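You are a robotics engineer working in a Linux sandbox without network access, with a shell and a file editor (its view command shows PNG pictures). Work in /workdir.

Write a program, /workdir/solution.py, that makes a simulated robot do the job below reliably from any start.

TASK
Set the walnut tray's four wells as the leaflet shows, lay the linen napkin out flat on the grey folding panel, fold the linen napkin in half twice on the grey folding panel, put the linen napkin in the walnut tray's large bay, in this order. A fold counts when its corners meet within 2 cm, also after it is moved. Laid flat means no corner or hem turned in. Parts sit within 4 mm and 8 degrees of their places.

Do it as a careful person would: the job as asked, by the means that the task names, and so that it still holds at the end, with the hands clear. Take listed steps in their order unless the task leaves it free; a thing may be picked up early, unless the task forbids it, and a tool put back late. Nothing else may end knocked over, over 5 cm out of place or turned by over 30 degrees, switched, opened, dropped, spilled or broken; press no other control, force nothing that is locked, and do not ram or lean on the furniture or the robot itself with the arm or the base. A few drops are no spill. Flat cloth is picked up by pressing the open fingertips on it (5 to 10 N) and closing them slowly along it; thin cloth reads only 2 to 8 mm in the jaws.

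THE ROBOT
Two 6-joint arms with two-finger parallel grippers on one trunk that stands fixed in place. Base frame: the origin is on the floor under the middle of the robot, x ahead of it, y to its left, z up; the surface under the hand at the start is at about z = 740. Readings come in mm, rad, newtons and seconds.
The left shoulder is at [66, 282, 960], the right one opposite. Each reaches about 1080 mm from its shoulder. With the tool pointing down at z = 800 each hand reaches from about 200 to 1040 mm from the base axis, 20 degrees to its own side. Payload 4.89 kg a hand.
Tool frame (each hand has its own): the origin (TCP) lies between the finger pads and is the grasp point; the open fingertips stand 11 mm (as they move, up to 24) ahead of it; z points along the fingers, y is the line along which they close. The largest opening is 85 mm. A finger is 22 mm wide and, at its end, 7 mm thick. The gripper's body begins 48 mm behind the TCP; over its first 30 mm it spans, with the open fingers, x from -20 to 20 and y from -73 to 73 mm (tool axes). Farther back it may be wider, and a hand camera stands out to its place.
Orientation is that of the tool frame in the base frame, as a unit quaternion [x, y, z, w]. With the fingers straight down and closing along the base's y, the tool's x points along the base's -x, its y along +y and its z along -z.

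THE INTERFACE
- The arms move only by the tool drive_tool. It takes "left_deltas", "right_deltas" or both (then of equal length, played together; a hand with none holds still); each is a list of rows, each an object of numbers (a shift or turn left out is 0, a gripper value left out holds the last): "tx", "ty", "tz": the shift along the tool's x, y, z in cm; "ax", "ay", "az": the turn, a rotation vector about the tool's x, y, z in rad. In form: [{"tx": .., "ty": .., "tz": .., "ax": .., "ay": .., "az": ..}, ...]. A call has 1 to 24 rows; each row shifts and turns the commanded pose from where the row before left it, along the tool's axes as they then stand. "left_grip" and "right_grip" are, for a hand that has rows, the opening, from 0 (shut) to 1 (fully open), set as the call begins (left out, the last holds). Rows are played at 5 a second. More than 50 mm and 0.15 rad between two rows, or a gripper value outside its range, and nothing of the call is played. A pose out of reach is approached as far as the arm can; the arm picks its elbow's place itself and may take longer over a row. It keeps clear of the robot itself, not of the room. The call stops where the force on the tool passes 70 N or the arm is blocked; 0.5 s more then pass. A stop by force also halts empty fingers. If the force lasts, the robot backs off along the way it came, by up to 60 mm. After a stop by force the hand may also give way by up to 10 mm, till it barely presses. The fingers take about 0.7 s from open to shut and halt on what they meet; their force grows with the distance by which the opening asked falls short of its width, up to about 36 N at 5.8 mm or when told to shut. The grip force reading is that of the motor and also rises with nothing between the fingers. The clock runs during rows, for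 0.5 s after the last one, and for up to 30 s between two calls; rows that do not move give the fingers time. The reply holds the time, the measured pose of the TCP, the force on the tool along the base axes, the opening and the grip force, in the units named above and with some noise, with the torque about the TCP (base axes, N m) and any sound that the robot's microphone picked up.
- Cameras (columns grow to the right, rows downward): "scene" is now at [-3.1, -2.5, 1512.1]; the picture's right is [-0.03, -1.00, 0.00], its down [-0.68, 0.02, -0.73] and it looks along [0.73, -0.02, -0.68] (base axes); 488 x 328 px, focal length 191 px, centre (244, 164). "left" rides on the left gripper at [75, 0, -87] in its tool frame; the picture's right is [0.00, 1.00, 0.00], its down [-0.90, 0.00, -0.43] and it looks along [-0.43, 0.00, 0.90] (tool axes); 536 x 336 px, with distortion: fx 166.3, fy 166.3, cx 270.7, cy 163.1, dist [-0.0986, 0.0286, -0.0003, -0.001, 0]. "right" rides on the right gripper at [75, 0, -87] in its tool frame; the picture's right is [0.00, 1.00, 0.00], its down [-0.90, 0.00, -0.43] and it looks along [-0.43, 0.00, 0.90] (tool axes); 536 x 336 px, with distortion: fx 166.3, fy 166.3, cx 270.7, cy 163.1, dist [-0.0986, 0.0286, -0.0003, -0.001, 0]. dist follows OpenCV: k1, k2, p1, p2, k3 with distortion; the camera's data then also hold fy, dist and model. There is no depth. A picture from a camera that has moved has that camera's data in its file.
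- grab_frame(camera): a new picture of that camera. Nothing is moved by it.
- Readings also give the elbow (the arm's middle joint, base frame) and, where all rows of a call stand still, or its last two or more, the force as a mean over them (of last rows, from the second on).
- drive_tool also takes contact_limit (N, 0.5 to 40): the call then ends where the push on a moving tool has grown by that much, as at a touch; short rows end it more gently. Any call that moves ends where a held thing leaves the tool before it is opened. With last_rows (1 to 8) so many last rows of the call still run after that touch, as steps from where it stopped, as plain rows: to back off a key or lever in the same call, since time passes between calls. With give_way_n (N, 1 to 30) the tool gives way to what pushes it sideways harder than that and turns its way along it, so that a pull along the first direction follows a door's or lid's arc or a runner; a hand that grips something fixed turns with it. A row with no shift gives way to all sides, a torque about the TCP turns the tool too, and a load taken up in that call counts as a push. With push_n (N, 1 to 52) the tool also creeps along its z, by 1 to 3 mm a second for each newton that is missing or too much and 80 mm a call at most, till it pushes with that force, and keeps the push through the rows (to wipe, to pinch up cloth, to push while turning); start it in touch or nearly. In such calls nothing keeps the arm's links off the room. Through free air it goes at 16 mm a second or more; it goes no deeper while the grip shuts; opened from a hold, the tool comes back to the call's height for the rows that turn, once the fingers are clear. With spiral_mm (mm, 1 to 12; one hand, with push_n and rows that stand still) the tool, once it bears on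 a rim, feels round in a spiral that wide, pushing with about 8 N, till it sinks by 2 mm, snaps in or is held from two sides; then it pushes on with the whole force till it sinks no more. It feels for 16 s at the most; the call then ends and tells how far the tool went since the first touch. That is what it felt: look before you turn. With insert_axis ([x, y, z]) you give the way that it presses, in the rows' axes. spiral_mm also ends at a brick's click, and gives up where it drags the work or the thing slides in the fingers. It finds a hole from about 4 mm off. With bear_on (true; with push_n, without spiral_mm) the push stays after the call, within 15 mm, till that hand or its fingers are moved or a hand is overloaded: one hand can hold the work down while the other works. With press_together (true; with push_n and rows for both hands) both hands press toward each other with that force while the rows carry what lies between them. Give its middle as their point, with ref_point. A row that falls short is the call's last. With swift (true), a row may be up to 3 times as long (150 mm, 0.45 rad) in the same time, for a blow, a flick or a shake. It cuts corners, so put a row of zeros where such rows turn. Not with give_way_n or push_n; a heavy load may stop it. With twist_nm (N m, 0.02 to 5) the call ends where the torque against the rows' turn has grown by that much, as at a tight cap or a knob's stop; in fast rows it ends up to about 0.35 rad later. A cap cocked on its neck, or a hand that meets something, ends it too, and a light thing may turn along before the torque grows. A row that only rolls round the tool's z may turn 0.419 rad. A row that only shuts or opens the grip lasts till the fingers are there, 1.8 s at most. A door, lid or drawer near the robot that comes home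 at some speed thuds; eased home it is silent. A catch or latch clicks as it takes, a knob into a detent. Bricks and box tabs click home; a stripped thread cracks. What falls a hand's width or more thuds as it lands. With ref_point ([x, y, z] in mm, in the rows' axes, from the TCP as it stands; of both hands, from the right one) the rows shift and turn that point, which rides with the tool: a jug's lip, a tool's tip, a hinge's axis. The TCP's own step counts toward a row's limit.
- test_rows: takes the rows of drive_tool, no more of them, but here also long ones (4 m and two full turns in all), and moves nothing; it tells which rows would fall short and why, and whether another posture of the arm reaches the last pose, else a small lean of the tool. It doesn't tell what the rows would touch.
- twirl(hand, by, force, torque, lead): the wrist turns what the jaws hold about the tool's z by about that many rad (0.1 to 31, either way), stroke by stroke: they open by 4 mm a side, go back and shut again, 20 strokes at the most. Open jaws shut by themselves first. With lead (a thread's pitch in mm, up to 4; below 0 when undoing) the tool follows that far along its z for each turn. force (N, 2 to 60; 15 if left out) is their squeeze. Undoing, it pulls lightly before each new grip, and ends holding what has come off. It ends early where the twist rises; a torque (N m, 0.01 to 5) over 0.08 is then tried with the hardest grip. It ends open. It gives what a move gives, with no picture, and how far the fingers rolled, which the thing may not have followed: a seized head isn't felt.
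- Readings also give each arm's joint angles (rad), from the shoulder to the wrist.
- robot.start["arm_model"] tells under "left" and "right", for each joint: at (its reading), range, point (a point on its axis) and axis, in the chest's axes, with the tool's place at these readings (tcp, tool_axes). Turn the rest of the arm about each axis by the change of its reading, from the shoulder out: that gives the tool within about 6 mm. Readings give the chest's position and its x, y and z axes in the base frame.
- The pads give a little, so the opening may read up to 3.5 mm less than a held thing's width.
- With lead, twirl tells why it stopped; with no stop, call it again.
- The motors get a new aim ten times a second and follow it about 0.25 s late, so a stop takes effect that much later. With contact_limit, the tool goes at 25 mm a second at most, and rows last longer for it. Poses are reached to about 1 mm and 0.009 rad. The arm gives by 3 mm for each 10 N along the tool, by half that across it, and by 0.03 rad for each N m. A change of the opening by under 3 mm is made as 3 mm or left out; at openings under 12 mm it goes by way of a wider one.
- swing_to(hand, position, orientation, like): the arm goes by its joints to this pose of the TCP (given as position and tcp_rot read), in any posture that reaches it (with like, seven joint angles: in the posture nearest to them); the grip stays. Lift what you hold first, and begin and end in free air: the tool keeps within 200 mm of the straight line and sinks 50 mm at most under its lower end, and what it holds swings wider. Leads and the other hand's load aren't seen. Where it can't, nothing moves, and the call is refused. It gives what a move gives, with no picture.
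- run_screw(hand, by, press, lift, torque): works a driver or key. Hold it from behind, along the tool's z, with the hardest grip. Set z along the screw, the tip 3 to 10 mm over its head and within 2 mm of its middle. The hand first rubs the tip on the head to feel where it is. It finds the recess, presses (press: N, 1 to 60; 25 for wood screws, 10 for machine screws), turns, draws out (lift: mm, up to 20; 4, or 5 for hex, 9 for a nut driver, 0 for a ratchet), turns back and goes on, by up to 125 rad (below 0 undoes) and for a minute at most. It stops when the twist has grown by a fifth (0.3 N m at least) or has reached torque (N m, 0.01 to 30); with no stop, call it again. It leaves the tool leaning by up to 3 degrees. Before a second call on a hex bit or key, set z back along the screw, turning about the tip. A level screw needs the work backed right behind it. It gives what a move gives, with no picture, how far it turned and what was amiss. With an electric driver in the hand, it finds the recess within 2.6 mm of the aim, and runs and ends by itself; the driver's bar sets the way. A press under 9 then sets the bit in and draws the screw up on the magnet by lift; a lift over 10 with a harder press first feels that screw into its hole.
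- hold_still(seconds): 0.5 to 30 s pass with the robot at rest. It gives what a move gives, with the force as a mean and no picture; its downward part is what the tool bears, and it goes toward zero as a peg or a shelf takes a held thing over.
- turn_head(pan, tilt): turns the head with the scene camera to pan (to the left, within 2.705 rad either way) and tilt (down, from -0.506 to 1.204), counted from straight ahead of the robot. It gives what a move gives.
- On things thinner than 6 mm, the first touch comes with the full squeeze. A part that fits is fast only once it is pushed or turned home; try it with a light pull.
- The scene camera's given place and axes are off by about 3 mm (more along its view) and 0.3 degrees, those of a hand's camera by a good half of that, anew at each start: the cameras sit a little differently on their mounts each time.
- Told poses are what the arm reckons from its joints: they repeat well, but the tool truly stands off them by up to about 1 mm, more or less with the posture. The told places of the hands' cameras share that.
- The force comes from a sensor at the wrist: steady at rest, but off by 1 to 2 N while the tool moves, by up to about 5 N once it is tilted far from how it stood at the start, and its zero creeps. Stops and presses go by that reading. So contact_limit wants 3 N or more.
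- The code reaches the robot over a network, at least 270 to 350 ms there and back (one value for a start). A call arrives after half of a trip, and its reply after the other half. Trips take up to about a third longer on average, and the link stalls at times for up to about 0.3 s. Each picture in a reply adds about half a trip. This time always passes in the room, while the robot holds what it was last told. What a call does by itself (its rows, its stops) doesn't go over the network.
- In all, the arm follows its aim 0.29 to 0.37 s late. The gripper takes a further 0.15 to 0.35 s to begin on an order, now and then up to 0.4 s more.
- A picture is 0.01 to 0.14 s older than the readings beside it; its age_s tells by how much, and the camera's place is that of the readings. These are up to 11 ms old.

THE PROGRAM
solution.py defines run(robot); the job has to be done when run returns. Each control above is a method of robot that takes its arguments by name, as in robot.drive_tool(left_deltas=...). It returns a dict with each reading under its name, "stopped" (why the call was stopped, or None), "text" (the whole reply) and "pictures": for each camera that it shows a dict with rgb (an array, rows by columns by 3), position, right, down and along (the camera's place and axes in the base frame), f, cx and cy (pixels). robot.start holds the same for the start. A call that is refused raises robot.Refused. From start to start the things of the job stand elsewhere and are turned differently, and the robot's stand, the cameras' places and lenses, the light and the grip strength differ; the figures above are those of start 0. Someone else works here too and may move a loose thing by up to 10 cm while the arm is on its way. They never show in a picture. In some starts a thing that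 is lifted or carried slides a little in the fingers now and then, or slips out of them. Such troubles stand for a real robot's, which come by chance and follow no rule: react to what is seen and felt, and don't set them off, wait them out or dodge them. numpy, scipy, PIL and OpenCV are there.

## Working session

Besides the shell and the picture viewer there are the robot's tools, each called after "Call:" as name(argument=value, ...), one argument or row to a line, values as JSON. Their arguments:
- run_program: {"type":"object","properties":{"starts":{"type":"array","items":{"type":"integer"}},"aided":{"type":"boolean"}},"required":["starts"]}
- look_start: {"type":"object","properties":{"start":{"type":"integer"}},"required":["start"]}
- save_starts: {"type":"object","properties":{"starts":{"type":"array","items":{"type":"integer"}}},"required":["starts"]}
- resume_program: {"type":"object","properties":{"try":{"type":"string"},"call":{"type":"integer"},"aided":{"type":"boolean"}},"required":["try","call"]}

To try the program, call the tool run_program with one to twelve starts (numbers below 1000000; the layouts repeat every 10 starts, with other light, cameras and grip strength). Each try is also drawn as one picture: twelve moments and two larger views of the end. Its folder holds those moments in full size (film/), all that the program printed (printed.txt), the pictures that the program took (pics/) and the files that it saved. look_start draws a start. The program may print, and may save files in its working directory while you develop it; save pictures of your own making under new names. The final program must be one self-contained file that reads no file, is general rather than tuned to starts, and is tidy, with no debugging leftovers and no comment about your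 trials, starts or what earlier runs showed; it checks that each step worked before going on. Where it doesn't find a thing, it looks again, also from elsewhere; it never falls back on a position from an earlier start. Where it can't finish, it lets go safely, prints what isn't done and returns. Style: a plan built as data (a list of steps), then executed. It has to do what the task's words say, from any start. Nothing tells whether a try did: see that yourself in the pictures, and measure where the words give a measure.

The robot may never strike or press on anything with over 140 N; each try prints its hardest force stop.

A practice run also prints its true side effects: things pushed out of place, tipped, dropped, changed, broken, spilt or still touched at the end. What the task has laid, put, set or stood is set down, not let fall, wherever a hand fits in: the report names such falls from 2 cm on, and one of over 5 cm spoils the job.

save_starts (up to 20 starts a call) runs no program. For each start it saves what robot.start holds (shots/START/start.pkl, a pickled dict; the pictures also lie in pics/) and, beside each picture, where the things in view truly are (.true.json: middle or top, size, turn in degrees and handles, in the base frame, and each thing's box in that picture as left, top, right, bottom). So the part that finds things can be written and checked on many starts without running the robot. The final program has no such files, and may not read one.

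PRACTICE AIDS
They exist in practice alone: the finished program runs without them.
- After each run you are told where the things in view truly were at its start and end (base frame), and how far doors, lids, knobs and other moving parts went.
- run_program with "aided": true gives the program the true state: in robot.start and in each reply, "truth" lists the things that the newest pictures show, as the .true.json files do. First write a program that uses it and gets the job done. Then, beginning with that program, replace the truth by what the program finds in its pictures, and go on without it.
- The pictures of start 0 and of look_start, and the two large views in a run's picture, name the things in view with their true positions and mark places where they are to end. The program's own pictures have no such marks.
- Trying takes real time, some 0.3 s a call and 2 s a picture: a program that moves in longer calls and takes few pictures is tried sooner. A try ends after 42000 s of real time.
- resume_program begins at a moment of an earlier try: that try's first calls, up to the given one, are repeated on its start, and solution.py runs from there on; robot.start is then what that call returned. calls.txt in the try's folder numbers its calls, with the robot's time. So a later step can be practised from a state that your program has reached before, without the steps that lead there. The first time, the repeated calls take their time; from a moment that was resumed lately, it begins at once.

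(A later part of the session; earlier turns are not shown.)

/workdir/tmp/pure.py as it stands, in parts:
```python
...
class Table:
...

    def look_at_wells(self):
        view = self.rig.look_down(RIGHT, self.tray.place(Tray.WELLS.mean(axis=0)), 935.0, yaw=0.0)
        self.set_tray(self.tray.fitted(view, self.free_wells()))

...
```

```bash
cd /workdir; for d in $(ls -d runs/* | tail -2); do echo "## $d"; grep -v 'pic#' $d/log.txt | sed 's/look_at_//g' | sed '/== fold the napkin in half again/,$d' | cut -c1-210; done
```

```text
## runs/044_start713
590 find_tray -> (772.6 -420.6 -164.5)
596 panel setup tips [[916,-213],[656,-203],[644,94],[942,82]] cor [[914,-213],[636,-205],[648,94],[944,91]] sides [261,297,298,296] blunt [2,20,4,9] skew 6.2
596       T[[917,-212,747],[674,-169,742],[641,102,741],[948,89,741]] open 0.91 top 10 d[247,273,307,303,418,376]
596 == lay the napkin out flat on the panel
613 pinch -> False (30.0 0.1 29.5 0.0)
623 panel take_far_corners tips [[924,-219],[671,-205],[660,95],[956,79]] cor [[928,-215],[646,-208],[662,94],[962,88]] sides [253,301,296,299] blunt [6,25,2,11] skew 7.4
623       T[[925,-219,745],[689,-171,742],[657,103,741],[963,86,741]] open 0.93 top 13 d[241,276,306,307,419,376]
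638 pinch -> False (30.0 0.1 30.0 0.1)
648 panel take_far_corners tips [[932,-220],[686,-205],[675,95],[971,76]] cor [[943,-216],[663,-209],[675,94],[976,86]] sides [246,301,297,298] blunt [12,23,1,12] skew 6.3
648       T[[929,-217,755],[704,-171,742],[672,103,741],[978,83,741]] open 0.92 top 15 d[230,276,307,304,411,374]
666 pinch -> False (30.0 0.0 30.5 0.1)
675 panel take_far_corners tips [[942,-223],[694,-201],[690,100],[977,81]] cor [[952,-220],[671,-204],[691,100],[989,84]] sides [249,301,287,306] blunt [11,23,1,12] skew 9.5
675       T[[939,-220,751],[713,-167,742],[688,109,741],[987,83,741]] open 0.91 top 11 d[232,277,300,307,414,371]
## runs/045_start713
698 find_tray -> (772.4 -420.7 -164.5)
704 panel setup tips [[879,-222],[636,-208],[645,101],[907,78]] cor [[880,-222],[632,-204],[627,101],[911,83]] sides [243,309,263,301] blunt [1,5,18,7] skew 4.6
704       T[[881,-221,747],[613,-160,741],[643,112,743],[912,84,741]] open 0.85 top 21 d[275,274,270,307,409,386]
704 == lay the napkin out flat on the panel
721 pinch -> True (2.4 7.1 1.7 22.9)
752 panel lay_out tips [[879,-202],[651,-203],[638,99],[906,92]] cor [[929,-220],[655,-205],[640,97],[910,92]] sides [228,302,268,296] blunt [53,4,2,4] skew -4.6
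752       T[[682,-203,753],[859,-167,740],[911,100,745],[662,104,742]] open 0.82 top 14 d[181,272,249,308,380,335]
752 lies_flat -> False (85.2 85.2)
770 pinch -> True (1.9 22.6 3.1 7.7)
800 panel lay_out tips [[868,-238],[650,-206],[638,99],[915,65]] cor [[872,-240],[648,-207],[641,101],[919,68]] sides [220,305,279,307] blunt [5,2,4,5] skew 28.8
800       T[[871,-238,743],[693,-163,742],[652,110,754],[921,72,741]] open 0.81 top 19 d[193,276,272,314,411,327]
800 lies_flat -> False (85.2 85.2)
813 pinch -> True (1.9 22.9 8.9 20.7)
844 panel lay_out tips [[906,-181],[649,-204],[647,102],[912,102]] cor [[922,-210],[652,-201],[652,102],[920,100]] sides [258,306,265,283] blunt [33,4,5,8] skew -19.7
844       T[[662,-200,749],[912,-177,743],[917,110,748],[670,109,743]] open 0.84 top 19 d[251,287,247,309,401,375]
844 lies_flat -> False (85.2 85.2)
856 pinch -> True (1.9 22.5 6.7 19.3)
887 panel lay_out tips [[884,-229],[640,-208],[638,96],[889,81]] cor [[880,-225],[627,-219],[637,91],[891,84]] sides [245,304,251,310] blunt [6,17,5,3] skew 25.9
887       T[[867,-223,741],[658,-182,750],[640,99,758],[869,89,741]] open 0.82 top 18 d[213,282,230,312,394,344]
887 lies_flat -> False (85.2 85.2)
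903 pinch -> True (2.9 6.9 9.6 22.8)
934 panel lay_out tips [[872,-183],[637,-203],[642,103],[881,114]] cor [[908,-198],[633,-201],[641,100],[888,112]] sides [236,306,239,297] blunt [39,5,3,7] skew -32.8
934       T[[644,-199,742],[855,-155,741],[886,123,747],[690,101,742]] open 0.80 top 13 d[216,280,197,304,403,305]
934 lies_flat -> False (85.2 85.2)
```

```bash
cd /workdir && ls runs/045_start713/pics runs/044_start713/pics | grep png | tr '\n' ' '; python3 dev/pv.py 045 713 $(ls runs/045_start713/pics | grep png | tail -6 | cut -c1-3 | paste -sd,) 3 >/dev/null; cp tmp/a.png tmp/b.png; python3 dev/pv.py 044 713 $(ls runs/044_start713/pics | grep png | tail -3 | cut -c1-3 | paste -sd,) 3 > /dev/null; python3 -c "
import cv2,numpy as np
cv2.imwrite('/workdir/tmp/a.png',np.vstack([cv2.imread('/workdir/tmp/a.png'),cv2.imread('/workdir/tmp/b.png')]))"
```

```text
(no output)
```

View /workdir/tmp/a.png

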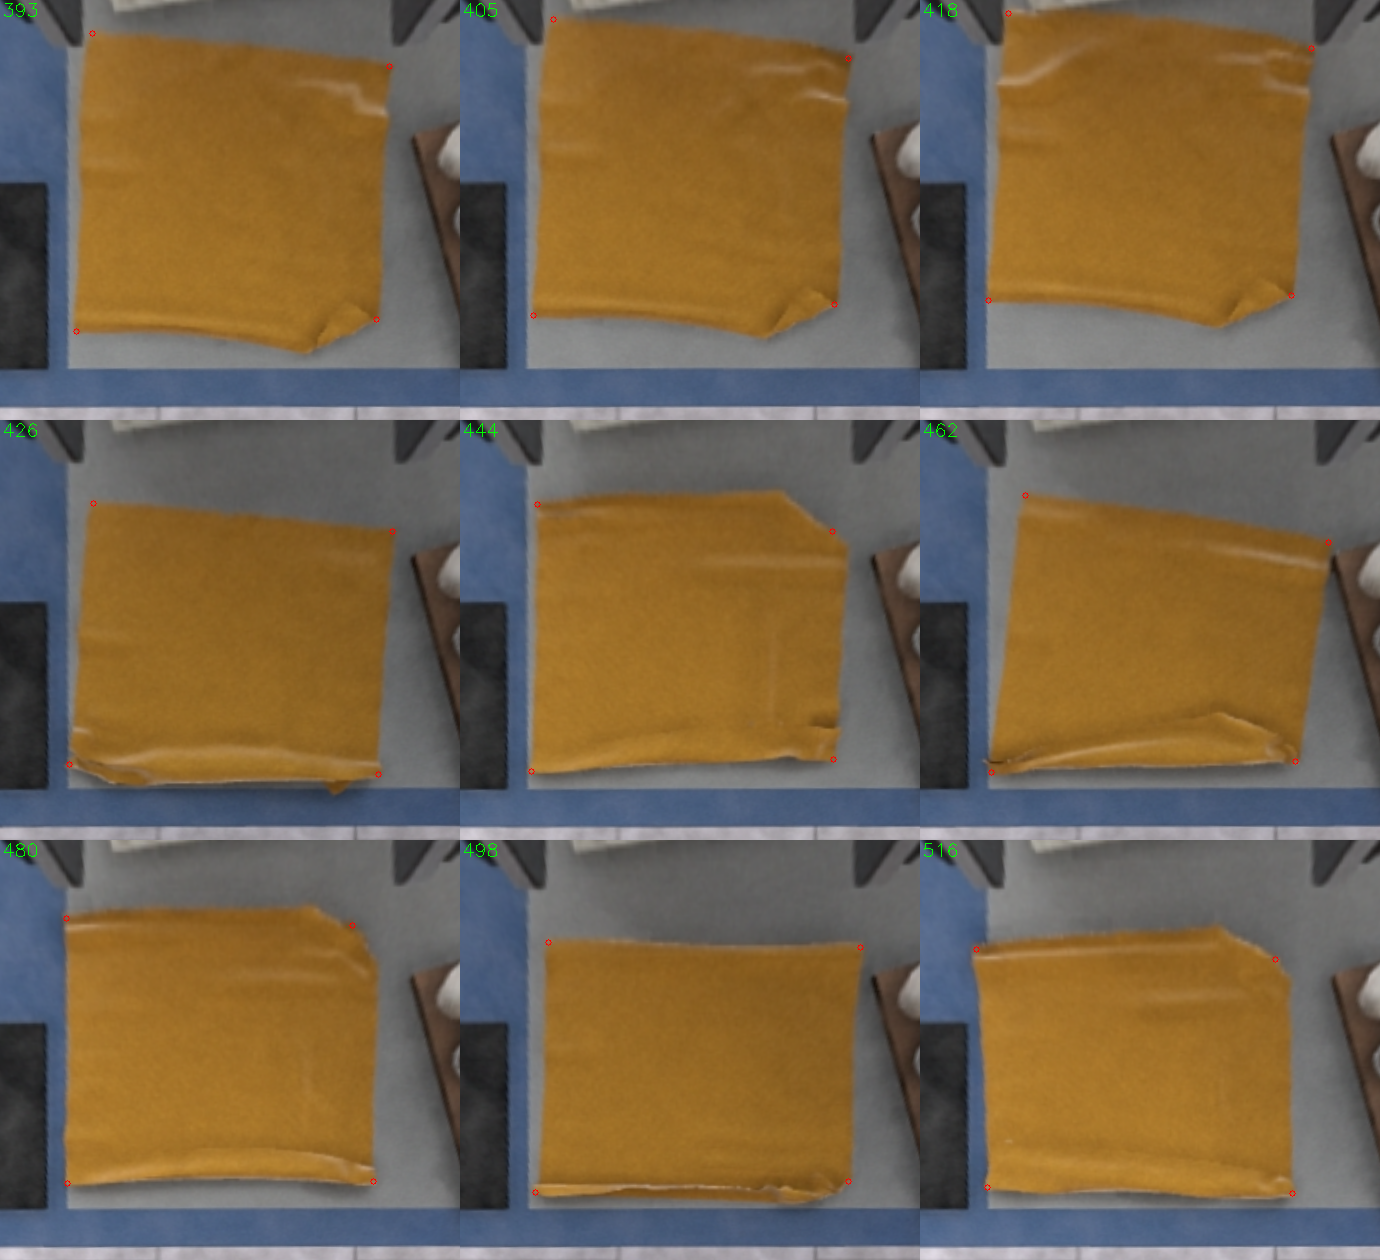

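```bash
cd /workdir && ls && wc -l src/*.py tmp/src_043/*.py && diff -r src tmp/src_043
```

```text
dev
pics
runs
shots
solution.py
src
start0
tmp
   280 src/a_core.py
   362 src/b_see.py
   445 src/c_serve.py
   468 src/d_napkin.py
    48 src/e_main.py
   280 tmp/src_043/a_core.py
   356 tmp/src_043/b_see.py
   445 tmp/src_043/c_serve.py
   460 tmp/src_043/d_napkin.py
    48 tmp/src_043/e_main.py
  3192 total
diff -r src/b_see.py tmp/src_043/b_see.py
331,334d330
<     def _corner(self, angle):
<         tip = self.extreme(angle)
<         return Corner(tip, unit(self.outline[np.linalg.norm(self.outline - tip, axis=1) < 32.0].mean(axis=0) - tip))
< 
337,340c333,334
<         return self._corner(-145.0), self._corner(140.0)
< 
<     def far_corners(self):
<         return self._corner(-45.0), self._corner(45.0)
---
>         return [Corner(tip, unit(self.outline[np.linalg.norm(self.outline - tip, axis=1) < 32.0].mean(axis=0) - tip))
>                 for tip in (self.extreme(-145.0), self.extreme(140.0))]
diff -r src/d_napkin.py tmp/src_043/d_napkin.py
143,146c143,146
< def pinch_corners(rig, right, left, turn):
<     """Pinch two corners across their hem, which runs off by that turn from the right corner's way inward."""
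<     return pinch(rig, {hand: reaching(hand, corner.tip + 20.5 * corner.inward, 0.0, heading(corner.inward) + by)
<                        for hand, corner, by in ((LEFT, left, -turn), (RIGHT, right, turn))}, 36.0, 7.0)
---
> def corner_hold(hand, corner):
>     """The pose for pinching a near corner across the near hem."""
>     yaw = heading(corner.inward) + (45.0 if hand == RIGHT else -45.0)
>     return reaching(hand, corner.tip + 20.5 * corner.inward, 0.0, yaw)
155c155
<         elif pinch_corners(table.rig, right, left, 45.0):
---
>         elif pinch(table.rig, {LEFT: corner_hold(LEFT, left), RIGHT: corner_hold(RIGHT, right)}, 36.0, 7.0):
160,167d159
< def take_far_corners(table):
<     for _ in range(3):
<         if pinch_corners(table.rig, *table.napkin.far_corners(), -45.0):
<             return
<         look_at_panel(table, table.napkin.middle[1])
<     raise Trouble("the napkin's far corners cannot be taken")
< 
< 
175c167
<     """Let the napkin hang out from the held corners and lay it down toward the robot."""
---
>     """Let the napkin hang out from its near corners and lay it down toward the robot."""
216c208
<     """Lay the napkin flat and square on the panel. What stays turned in is hung out from the napkin's other end."""
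---
>     """Lay the napkin flat and square on the panel."""
218,219c210,211
<     for take_corners in [take_near_corners] + [take_far_corners] * 4:
<         take_corners(table)
---
>     for _ in range(3):
>         take_near_corners(table)
```

```bash
cd /workdir && cat tmp/src_043/d_napkin.py
```

```text
# ---------------------------------------------------------------- hands on cloth

def tip_pose(xy, height, axes):
    """The pose that has the shut fingertips over xy, their lowest edge that high above the table."""
    lowest = 11.0 * abs(axes[2, 0]) + 7.0 * abs(axes[2, 1])
    return advanced(Pose(point(xy, TABLE + height + lowest), axes), -finger_length(0.0))


def fingertips(rig, hand):
    return advanced(rig.pose(hand), finger_length(0.0)).at[:2]


def each(poses, change, *by):
    return {hand: change(pose, *by) for hand, pose in poses.items()}


def least_lean(hand, places, axes, to, least=0):
    """The least lean toward the heading to with which the fingertips reach all places, each an (xy, height)."""
    for lean in range(least, 71):
        if all(reaches(hand, tip_pose(xy, height, tipped(axes, lean, to))) for xy, height in places):
            return lean
    raise Trouble("the napkin is out of reach")


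def reaching(hand, xy, height, yaw, to=None):
    """The most upright pose with the fingertips over xy; unless told otherwise it leans away from the shoulder."""
    to = heading(xy - SHOULDER[hand][:2]) if to is None else to
    lean = least_lean(hand, [(xy, height), (xy, height + 40.0)], tool_axes(yaw), to)
    return tip_pose(xy, height, tipped(tool_axes(yaw), lean, to))


def press_on(rig, poses, opening, force):
    """Set the fingertips on the cloth and press. Gives the poses in which they were meant to touch."""
    poses = each(poses, advanced, finger_length(0.0) - finger_length(opening))
    rig.travel(each(poses, raised, 40.0), grip=opening, clear=845.0)
    rig.follow([each(poses, raised, 7.0)], step=11.0, contact_limit=12.0)
    rig.stay(poses, 6, push_n=force)
    return poses


def lift_off(rig, hands):
    rig.follow([each(rig.poses(hands), raised, 50.0)], step=20.0)


def pinch(rig, poses, opening, force):
    """Pinch up the cloth. Lets go again and gives False unless every hand has some."""
    press_on(rig, poses, opening, force)
    rig.stay(poses, 3, grip=0.0, push_n=force)
    rig.stay(poses, 1)
    if holds_cloth(rig, poses):
        return True
    release(rig, poses, 30.0)
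    return False


def holds_cloth(rig, hands):
    return all(0.6 < rig.opening(hand) < 14.0 for hand in hands)


def lead(rig, stations, step, settle=0):
    """Lead held cloth through stations."""
    hands = list(stations[0])
    stop = rig.follow(stations, step=step, settle=settle, holds=lambda: holds_cloth(rig, hands))
    if stop or not holds_cloth(rig, hands):
        raise Trouble(stop or "the napkin slipped out of the fingers")


def release(rig, hands, opening, back=45.0):
    rig.stay(hands, 1, grip=opening)
    rig.follow([each(rig.poses(hands), advanced, -back)], step=15.0)


def drag(rig, path, opening, force, step):
    """Press the left fingertips on the cloth and slide it along a path of (xy, yaw)."""
    rig.rest(RIGHT)
    poses = [reaching(LEFT, xy, 0.0, yaw) for xy, yaw in path]
    press_on(rig, {LEFT: poses[0]}, opening, force)
    sunk = rig.pose(LEFT).at[2] - poses[0].at[2]
    rig.move(LEFT, *(raised(pose, sunk) for pose in poses[1:]), step=step, push_n=force, settle=2)
    lift_off(rig, [LEFT])


def look_at_napkin(table, hand, xy, z, box, about=0.0, level=TABLE + 3.0):
    """The napkin as a hand's camera sees it from the height z over xy, or from a little farther back."""
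    table.rig.rest(other(hand))
    for back in (0.0, 40.0):
        cloth = find_cloth(table.rig.look_down(hand, np.array(xy) - (back, 0.0), z + back), *box, level, about)
        if cloth is not None:
            table.napkin = cloth
            return cloth
    table.seek_napkin()
    return table.napkin


def look_at_panel(table, y):
    return look_at_napkin(table, RIGHT, (table.panel[0][0] + 80.0, y), 1110.0,
                          ((WORKTOP[0][0], y - 260.0), (WORKTOP[1][0], y + 260.0)))


# ---------------------------------------------------------------- laying the napkin out

HELD_APART = 270.0

# The way of the held corners as (x from the panel's near edge, height): the far hem touches first and is drawn flat.
LAYING_PATH = ((372.0, 288.0), (280.0, 258.0), (220.0, 195.0), (135.0, 105.0), (82.0, 50.0), (52.0, 20.0),
               (38.0, 8.0), (26.0, 4.0))


def napkin_place(table):
    """Where the flat napkin's middle is to lie: clear of the tray, on the panel, between the arms."""
    (near, _), (_, left) = table.panel
    y = min(max(-75.0, table.tray_reach() + TRAY_MARGIN + NAPKIN / 2), left - PANEL_MARGIN - NAPKIN / 2)
    return np.array([near + NAPKIN / 2 + 8.0, y])


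def look_at_near_hem(table):
    """The right and the left corner of the napkin's near hem."""
    if table.napkin is None:
        table.seek_napkin()
    for _ in range(3):
        low, high = table.napkin.outline.min(axis=0), table.napkin.outline.max(axis=0)
        x, y = low[0] - 10.0, (low[1] + high[1]) / 2
        box = (WORKTOP[0][0], y - 320.0), (1160.0, y + 320.0)
        corners = look_at_napkin(table, LEFT, (x, y), 1040.0, box).near_corners()
        if all(abs(corner.tip[1] - y) < 250.0 and corner.tip[0] > x - 90.0 for corner in corners):
            break
    return corners


def draw_onto_panel(table, corner):
    """Slide the napkin by its near right corner: sideways onto the panel, then nearer. That straightens its hem."""
    (near, _), (_, left) = table.panel
    start = corner.tip + 40.0 * corner.inward
    goal = np.array([min(start[0], near + 200.0), min(start[1] - 70.0, left - 110.0)])
    goal[1] = max(goal[1], table.tray_reach() + 70.0)
    places = [start, np.array([start[0], min(start[1], left + 10.0)]), goal]
    drag(table.rig, [(xy, -60.0) for xy in places], 0.0, 9.0, 15.0)
    table.napkin.outline += goal - start


def corner_hold(hand, corner):
    """The pose for pinching a near corner across the near hem."""
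    yaw = heading(corner.inward) + (45.0 if hand == RIGHT else -45.0)
    return reaching(hand, corner.tip + 20.5 * corner.inward, 0.0, yaw)


def take_near_corners(table):
    for attempt in range(7):
        right, left = look_at_near_hem(table)
        straight = abs(gap(right.tip, left.tip) - NAPKIN) < 22.0
        if right.tip[1] > table.panel[1][1] - 100.0 or not straight and attempt < 3:
            draw_onto_panel(table, right)
        elif pinch(table.rig, {LEFT: corner_hold(LEFT, left), RIGHT: corner_hold(RIGHT, right)}, 36.0, 7.0):
            return
    raise Trouble("the napkin's near corners cannot be taken")


def both_corners(xy, height, apart=HELD_APART, turn=0.0):
    half = toward(turn + 90.0) * apart / 2
    return {LEFT: reaching(LEFT, xy + half, height, turn - 90.0, turn),
            RIGHT: reaching(RIGHT, xy - half, height, turn + 90.0, turn)}


def spread(table):
    """Let the napkin hang out from its near corners and lay it down toward the robot."""
    rig, near, y = table.rig, table.panel[0][0], napkin_place(table)[1] + 8.0
    left, right = (fingertips(rig, hand) for hand in HANDS)
    halfway = both_corners((left + right) / 2 + (20.0, 0.0), 130.0, (gap(left, right) + HELD_APART) / 2,
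                           (heading(left - right) - 90.0) / 2)
    lead(rig, [each(rig.poses(HANDS), raised, 20.0)], 12.0)
    lead(rig, [halfway, both_corners(np.array([near + 280.0, y]), 340.0)], 28.0, settle=8)
    lead(rig, [both_corners(np.array([near + 378.0, y]), 305.0)], 28.0, settle=8)
    lead(rig, [both_corners(np.array([near + x, y]), height) for x, height in LAYING_PATH], 16.0)
    release(rig, HANDS, 36.0)


def press_corners(rig, cloth):
    """Press out the kinks that the pinches have left in the near corners."""
    _, right, left, _ = cloth.tips
    along = unit(left - right)
    inward, yaw = -12.0 * across(along), heading(along)
    press_on(rig, {LEFT: reaching(LEFT, left - 20.0 * along + inward, 0.0, yaw - 180.0),
                   RIGHT: reaching(RIGHT, right + 20.0 * along + inward, 0.0, yaw)}, 10.0, 12.0)
    lift_off(rig, HANDS)


def pull_square(rig, cloth, place):
    """Stretch the shorter diagonal, and with it bring the napkin straight onto its place."""
    ends, way = ([3, 1], -135.0) if cloth.skew() > 0.0 else ([2, 0], -45.0)
    left, right = cloth.tips[ends]
    along = unit(right - left)
    spreading = (1.5 + 0.46 * min(abs(cloth.skew()), 30.0)) * along + np.clip(175.0 * (toward(way) - along), -8.0, 8.0)
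    shift = np.clip(place - cloth.middle, -12.0, 12.0)
    press_on(rig, {LEFT: reaching(LEFT, left + 45.0 * along, 0.0, -30.0),
                   RIGHT: reaching(RIGHT, right - 45.0 * along, 0.0, 60.0)}, 0.0, 12.0)
    rig.follow([{LEFT: shifted(rig.pose(LEFT), shift - spreading), RIGHT: shifted(rig.pose(RIGHT), shift + spreading)}],
               step=2.0, push_n=12.0, settle=3)
    lift_off(rig, HANDS)


def lies_flat(cloth, slack=0.0):
    return cloth.sides().min() > NAPKIN - 20.0 - slack and cloth.bluntness().max() < 13.0 + slack


def lay_out(table):
    """Lay the napkin flat and square on the panel."""
    rig, place = table.rig, napkin_place(table)
    for _ in range(3):
        take_near_corners(table)
        spread(table)
        cloth = look_at_panel(table, place[1])
        if not lies_flat(cloth, slack=30.0):
            continue
        press_corners(rig, cloth)
        cloth = look_at_panel(table, place[1])
        for _ in range(2):
            if abs(cloth.skew()) > 7.0 or gap(cloth.middle, place) > 8.0:
                pull_square(rig, cloth, place)
                cloth = look_at_panel(table, place[1])
        if lies_flat(cloth):
            return
    raise Trouble("the napkin does not lie flat")


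# ---------------------------------------------------------------- the first fold

# The way of the held crease as (y from where it is to lie, height): both halves touch first and are drawn flat.
FIRST_FOLD_PATH = ((-245.0, 145.0), (-135.0, 109.0), (-85.0, 60.0), (-35.0, 20.0), (-15.0, 4.0))
HANGING_HALF = 157.0


def is_halved(cloth):
    right, near, left, far = cloth.sides()
    return max(near, far) < NAPKIN / 2 + 8.0 and max(right, left) < NAPKIN + 10.0 and cloth.bluntness().max() < 13.0


def fold_once(table):
    """Pinch both ends of the napkin's middle line, let the halves hang together and lay them down to the right."""
    rig, cloth = table.rig, table.napkin
    crease = min(max(-10.0, table.tray_reach() + 255.0), table.panel[1][1] - 20.0)
    path = [(crease - 260.0, HANGING_HALF)] + [(crease + y, height) for y, height in FIRST_FOLD_PATH]
    for _ in range(3):
        near, far = cloth.tips[[1, 2]].mean(axis=0), cloth.tips[[0, 3]].mean(axis=0)
        along = unit(far - near)
        starts = {LEFT: near + 15.0 * along, RIGHT: far - 5.0 * along}
        xs = {LEFT: table.panel[0][0] + 30.0, RIGHT: table.panel[0][0] + 30.0 + gap(*starts.values())}
        leans = {hand: least_lean(hand, [(starts[hand], HANGING_HALF)] + [((xs[hand], y), z) for y, z in path],
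                                  tool_axes(0.0), 0.0, least) for hand, least in ((LEFT, 10), (RIGHT, 17))}
        holds = {hand: tip_pose(starts[hand], 0.0, tool_axes(heading(along), leans[hand])) for hand in HANDS}
        if pinch(rig, holds, 56.0, 9.0):
            break
        cloth = look_at_panel(table, cloth.middle[1])
    else:
        raise Trouble("the napkin's middle line cannot be taken")
    stations = [{hand: tip_pose((xs[hand], y), height, tool_axes(0.0, leans[hand])) for hand in HANDS}
                for y, height in path]
    lead(rig, [each(holds, raised, 25.0), each(holds, raised, HANGING_HALF), stations[0]], 18.0, settle=6)
    lead(rig, stations[1:], 14.0)
    release(rig, HANDS, 30.0)
    if not is_halved(look_at_panel(table, crease - NAPKIN / 4)):
        raise Trouble("the corners of the first fold do not meet")


# ---------------------------------------------------------------- the second fold

# Layers are taken together by their faces where they stand out over the table's edge, too little to droop.
HEM_OVERHANG, CORNER_OVERHANG, SHORT_OF_EDGE = 17.0, 33.0, 4.0
SCOOP_LEAN, SCOOP_OPENING = 72.0, 60.0

# The way of the held hem as (x from the table's edge, height, lean).
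SECOND_FOLD_PATH = ((0.0, 43.0, 60.0), (8.0, 110.0, 35.0), (5.0, 170.0, 10.0), (35.0, 140.0, -5.0),
                    (92.0, 85.0, -20.0))


def seek_edge(table):
    near = table.panel[0][0]
    table.rig.rest(LEFT)
    for y in (-90.0, -200.0, 20.0):
        table.edge = find_edge(table.rig.look_down(RIGHT, np.array([near, y]), 1020.0))
        if table.edge is not None and table.edge < near:
            return
    raise Trouble("the table's edge is not seen")


def look_at_overhang(table, y, depth=150.0, about=0.0):
    """The napkin's part that lies within that depth of the table's edge."""
    box = (table.edge - 70.0, y - 150.0), (table.edge + depth, y + 150.0)
    return look_at_napkin(table, RIGHT, (table.edge + 40.0, y), 1020.0, box, about, TABLE + 1.0)


def scoop(table, holds, most):
    """Come in from beyond the table's edge and shut the fingers on what stands out.

    holds(x, height, lean) gives the hands' poses; most is the widest opening that a clean hold reads.
    """
    rig, x = table.rig, table.edge - SHORT_OF_EDGE
    above, before, there = holds(x - 35.0, 85.0, 45.0), holds(x - 32.0, -1.5, SCOOP_LEAN), holds(x, -1.5, SCOOP_LEAN)
    rig.travel(above, grip=SCOOP_OPENING, clear=850.0)
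    rig.follow([before])
    rig.follow([there], step=10.0, contact_limit=6.0)
    rig.stay(there, 2, grip=0.0)
    if holds_cloth(rig, there) and rig.opening(RIGHT) < most:
        return True
    rig.stay(there, 2, grip=SCOOP_OPENING)
    rig.follow([before, above], step=20.0)
    return False


def hem_over_edge(table, overhang):
    """Slide the once-folded napkin till its near hem stands out that far. Gives the hem's right and left end."""
    cloth = table.napkin
    for _ in range(5):
        _, right, left, _ = cloth.corners
        middle, inward = (right + left) / 2, -across(unit(left - right))
        if abs(table.edge - overhang - middle[0]) < 2.5 and abs(right[0] - left[0]) < 5.0:
            return right, left
        goal = np.array([table.edge - overhang + 74.0, middle[1]])
        drag(table.rig, [(middle + 74.0 * inward, heading(inward)), (goal, 0.0)], 70.0, 8.0, 7.0)
        cloth = look_at_overhang(table, middle[1])
    raise Trouble("the napkin cannot be slid to the table's edge")


def hem_holds(right, left):
    """The poses of both hands on a hem between these y, leaning apart so that they have room side by side."""
    def holds(x, height, lean, aside=0.0):
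        back = 2.0 * math.sin(math.radians(lean))
        return {LEFT: tip_pose((x - back, left - 18.0 + aside), height, tipped(tool_axes(-90.0, 22.0), lean, 0.0)),
                RIGHT: tip_pose((x, right + 16.0 + aside), height, tipped(tool_axes(90.0, 11.0), lean, 0.0))}
    return holds


def far_corner(table, expected):
    """The folded napkin's far right corner, seen past the fingers that hold its near hem."""
    cloth = find_cloth(table.rig.view(RIGHT), expected - (70.0, 40.0), expected + (50.0, 110.0))
    if cloth is None or gap(cloth.corners[0], expected) > 25.0:
        return expected
    return cloth.corners[0]


def is_quartered(cloth, slack=0.0):
    return cloth.sides().max() < NAPKIN / 2 + 14.0 + slack and cloth.bluntness().max() < 15.0 + slack


def look_at_pack(table, y):
    near = table.panel[0][0]
    return look_at_napkin(table, RIGHT, (near + 60.0, y), 1020.0, ((near - 80.0, y - 180.0), (near + 330.0, y + 180.0)),
                          level=TABLE + 6.0)


def fold_again(table):
    """Take the near hem by both layers and lay it over onto the far hem."""
    rig = table.rig
    seek_edge(table)
    for overhang in (HEM_OVERHANG, HEM_OVERHANG - 3.0, HEM_OVERHANG + 2.0):
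        right, left = hem_over_edge(table, overhang)
        holds = hem_holds(right[1], left[1])
        if scoop(table, holds, 6.0):
            break
        look_at_overhang(table, (right[1] + left[1]) / 2)
    else:
        raise Trouble("the napkin's hem cannot be taken")
    lead(rig, [holds(table.edge + x, height, lean) for x, height, lean in SECOND_FOLD_PATH], 16.0, settle=2)
    far = far_corner(table, right + (NAPKIN - 92.0, 0.0))
    x, aside = far[0] - (table.edge - right[0]) - 2.0, far[1] - right[1]
    lead(rig, [holds(x - 17.0, 37.0, -29.0, aside), holds(x, 10.0, -31.0, aside)], 9.0)
    release(rig, HANDS, 16.0, back=25.0)
    if not is_quartered(look_at_pack(table, far[1] + NAPKIN / 4)):
        raise Trouble("the corners of the second fold do not meet")


# ---------------------------------------------------------------- into the bay

OVER_DESSERTS = 275.0

# The way of the held corners as (distance past the bay's middle, height over its floor, lean backward).
BAY_PATH = ((0.0, OVER_DESSERTS, 0.0), (-90.0, 220.0, 0.0), (-130.0, 204.0, 0.0), (-128.0, 190.0, 0.0),
            (-46.0, 146.0, 0.0), (9.0, 92.0, 12.0), (56.0, 36.0, 36.0), (80.0, 11.0, 36.0))


def look_at_corners(table, y):
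    """The folded napkin with its four corners toward the robot; these count as its first corner."""
    return look_at_overhang(table, y, 230.0, -135.0)


def corners_over_edge(table, overhang):
    """Turn and slide the folded napkin till its four corners stand out over the table's edge. Gives their place."""
    cloth = table.napkin
    y = min(cloth.middle[1], table.panel[1][1] - 125.0)
    for _ in range(5):
        corner = cloth.corners[0]
        turn = wrapped(180.0 - heading(corner - cloth.middle))
        if abs(table.edge - overhang - corner[0]) < 3.0 and abs(turn) < 8.0:
            return corner
        goal = np.array([table.edge - overhang + gap(corner, cloth.middle), y])
        aside = np.array([cloth.middle[0], y])
        stages = [(aside, -30.0 - turn), (goal + (overhang + 6.0, 0.0), -30.0)] if abs(turn) > 20.0 else []
        drag(table.rig, [(cloth.middle, -30.0 - turn), *stages, (goal, -30.0)], 60.0, 8.0, 7.0)
        cloth = look_at_corners(table, y)
    raise Trouble("the napkin cannot be slid to the table's edge")


def corner_holds(y):
    return lambda x, height, lean: {RIGHT: tip_pose((x, y), height, tipped(tool_axes(-90.0), lean, 0.0))}


def along_diagonal(tray, way):
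    """The poses for laying the napkin into the bay toward the heading way, and how far they lean just to reach."""
    middle, poses, leans = tray.place(np.add(Tray.BAY_MIDDLE, (0.0, 9.0))), [], []
    for past, height, lean in BAY_PATH:
        xy, height = middle + past * toward(way), height + Tray.FLOOR - TABLE
        axes, outward = tipped(tool_axes(way + 90.0), -lean, way), heading(xy - SHOULDER[RIGHT][:2])
        leans.append(least_lean(RIGHT, [(xy, height)], axes, outward))
        poses.append(tip_pose(xy, height, tipped(axes, leans[-1], outward)))
    return poses, max(leans)


def bay_path(tray):
    """The poses for laying the napkin into the bay along that diagonal on which it hangs straightest."""
    options = []
    for way in tray.turn + np.arange(45.0, 360.0, 90.0):
        with contextlib.suppress(Trouble):
            poses, lean = along_diagonal(tray, way)
            options.append((lean + 0.05 * abs(wrapped(way + 160.0)), poses))
    if not options:
        raise Trouble("the bay is out of reach")
    return min(options, key=lambda option: option[0])[1]


def lies_in_bay(tray, cloth):
    return np.all(abs(tray.local(cloth.tips) - Tray.BAY_MIDDLE) < Tray.BAY_HALF)


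def put_in_bay(table):
    """Take the folded napkin by its four corners and lay it into the tray."""
    rig = table.rig
    for overhang in (CORNER_OVERHANG, CORNER_OVERHANG - 4.0, CORNER_OVERHANG + 4.0):
        corner = corners_over_edge(table, overhang)
        holds = corner_holds(corner[1])
        if scoop(table, holds, 7.0):
            break
        look_at_corners(table, corner[1])
    else:
        raise Trouble("the napkin's corners cannot be taken")
    lead(rig, [holds(table.edge + x, height, lean)
               for x, height, lean in ((0.0, 43.0, 60.0), (25.0, 110.0, 35.0), (70.0, OVER_DESSERTS + 7.0, 0.0))], 18.0)
    for _ in range(3):
        lead(rig, [{RIGHT: bay_path(table.tray)[0]}], 25.0, settle=4)
        view = rig.view(RIGHT)
        if table.tray.shows_in(view):
            break
        table.set_tray(table.tray.followed(view))
    lead(rig, [{RIGHT: pose} for pose in bay_path(table.tray)[1:]], 14.0)
    release(rig, [RIGHT], 18.0)
    bay = table.tray.place(Tray.BAY_MIDDLE)
    cloth = look_at_napkin(table, RIGHT, bay - (20.0, 0.0), 1040.0, (bay - 170.0, bay + 170.0), table.tray.turn,
                           Tray.FLOOR + 6.0)
    if not (lies_in_bay(table.tray, cloth) and is_quartered(cloth, slack=10.0)):
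        raise Trouble("the napkin does not lie folded in the bay")
```

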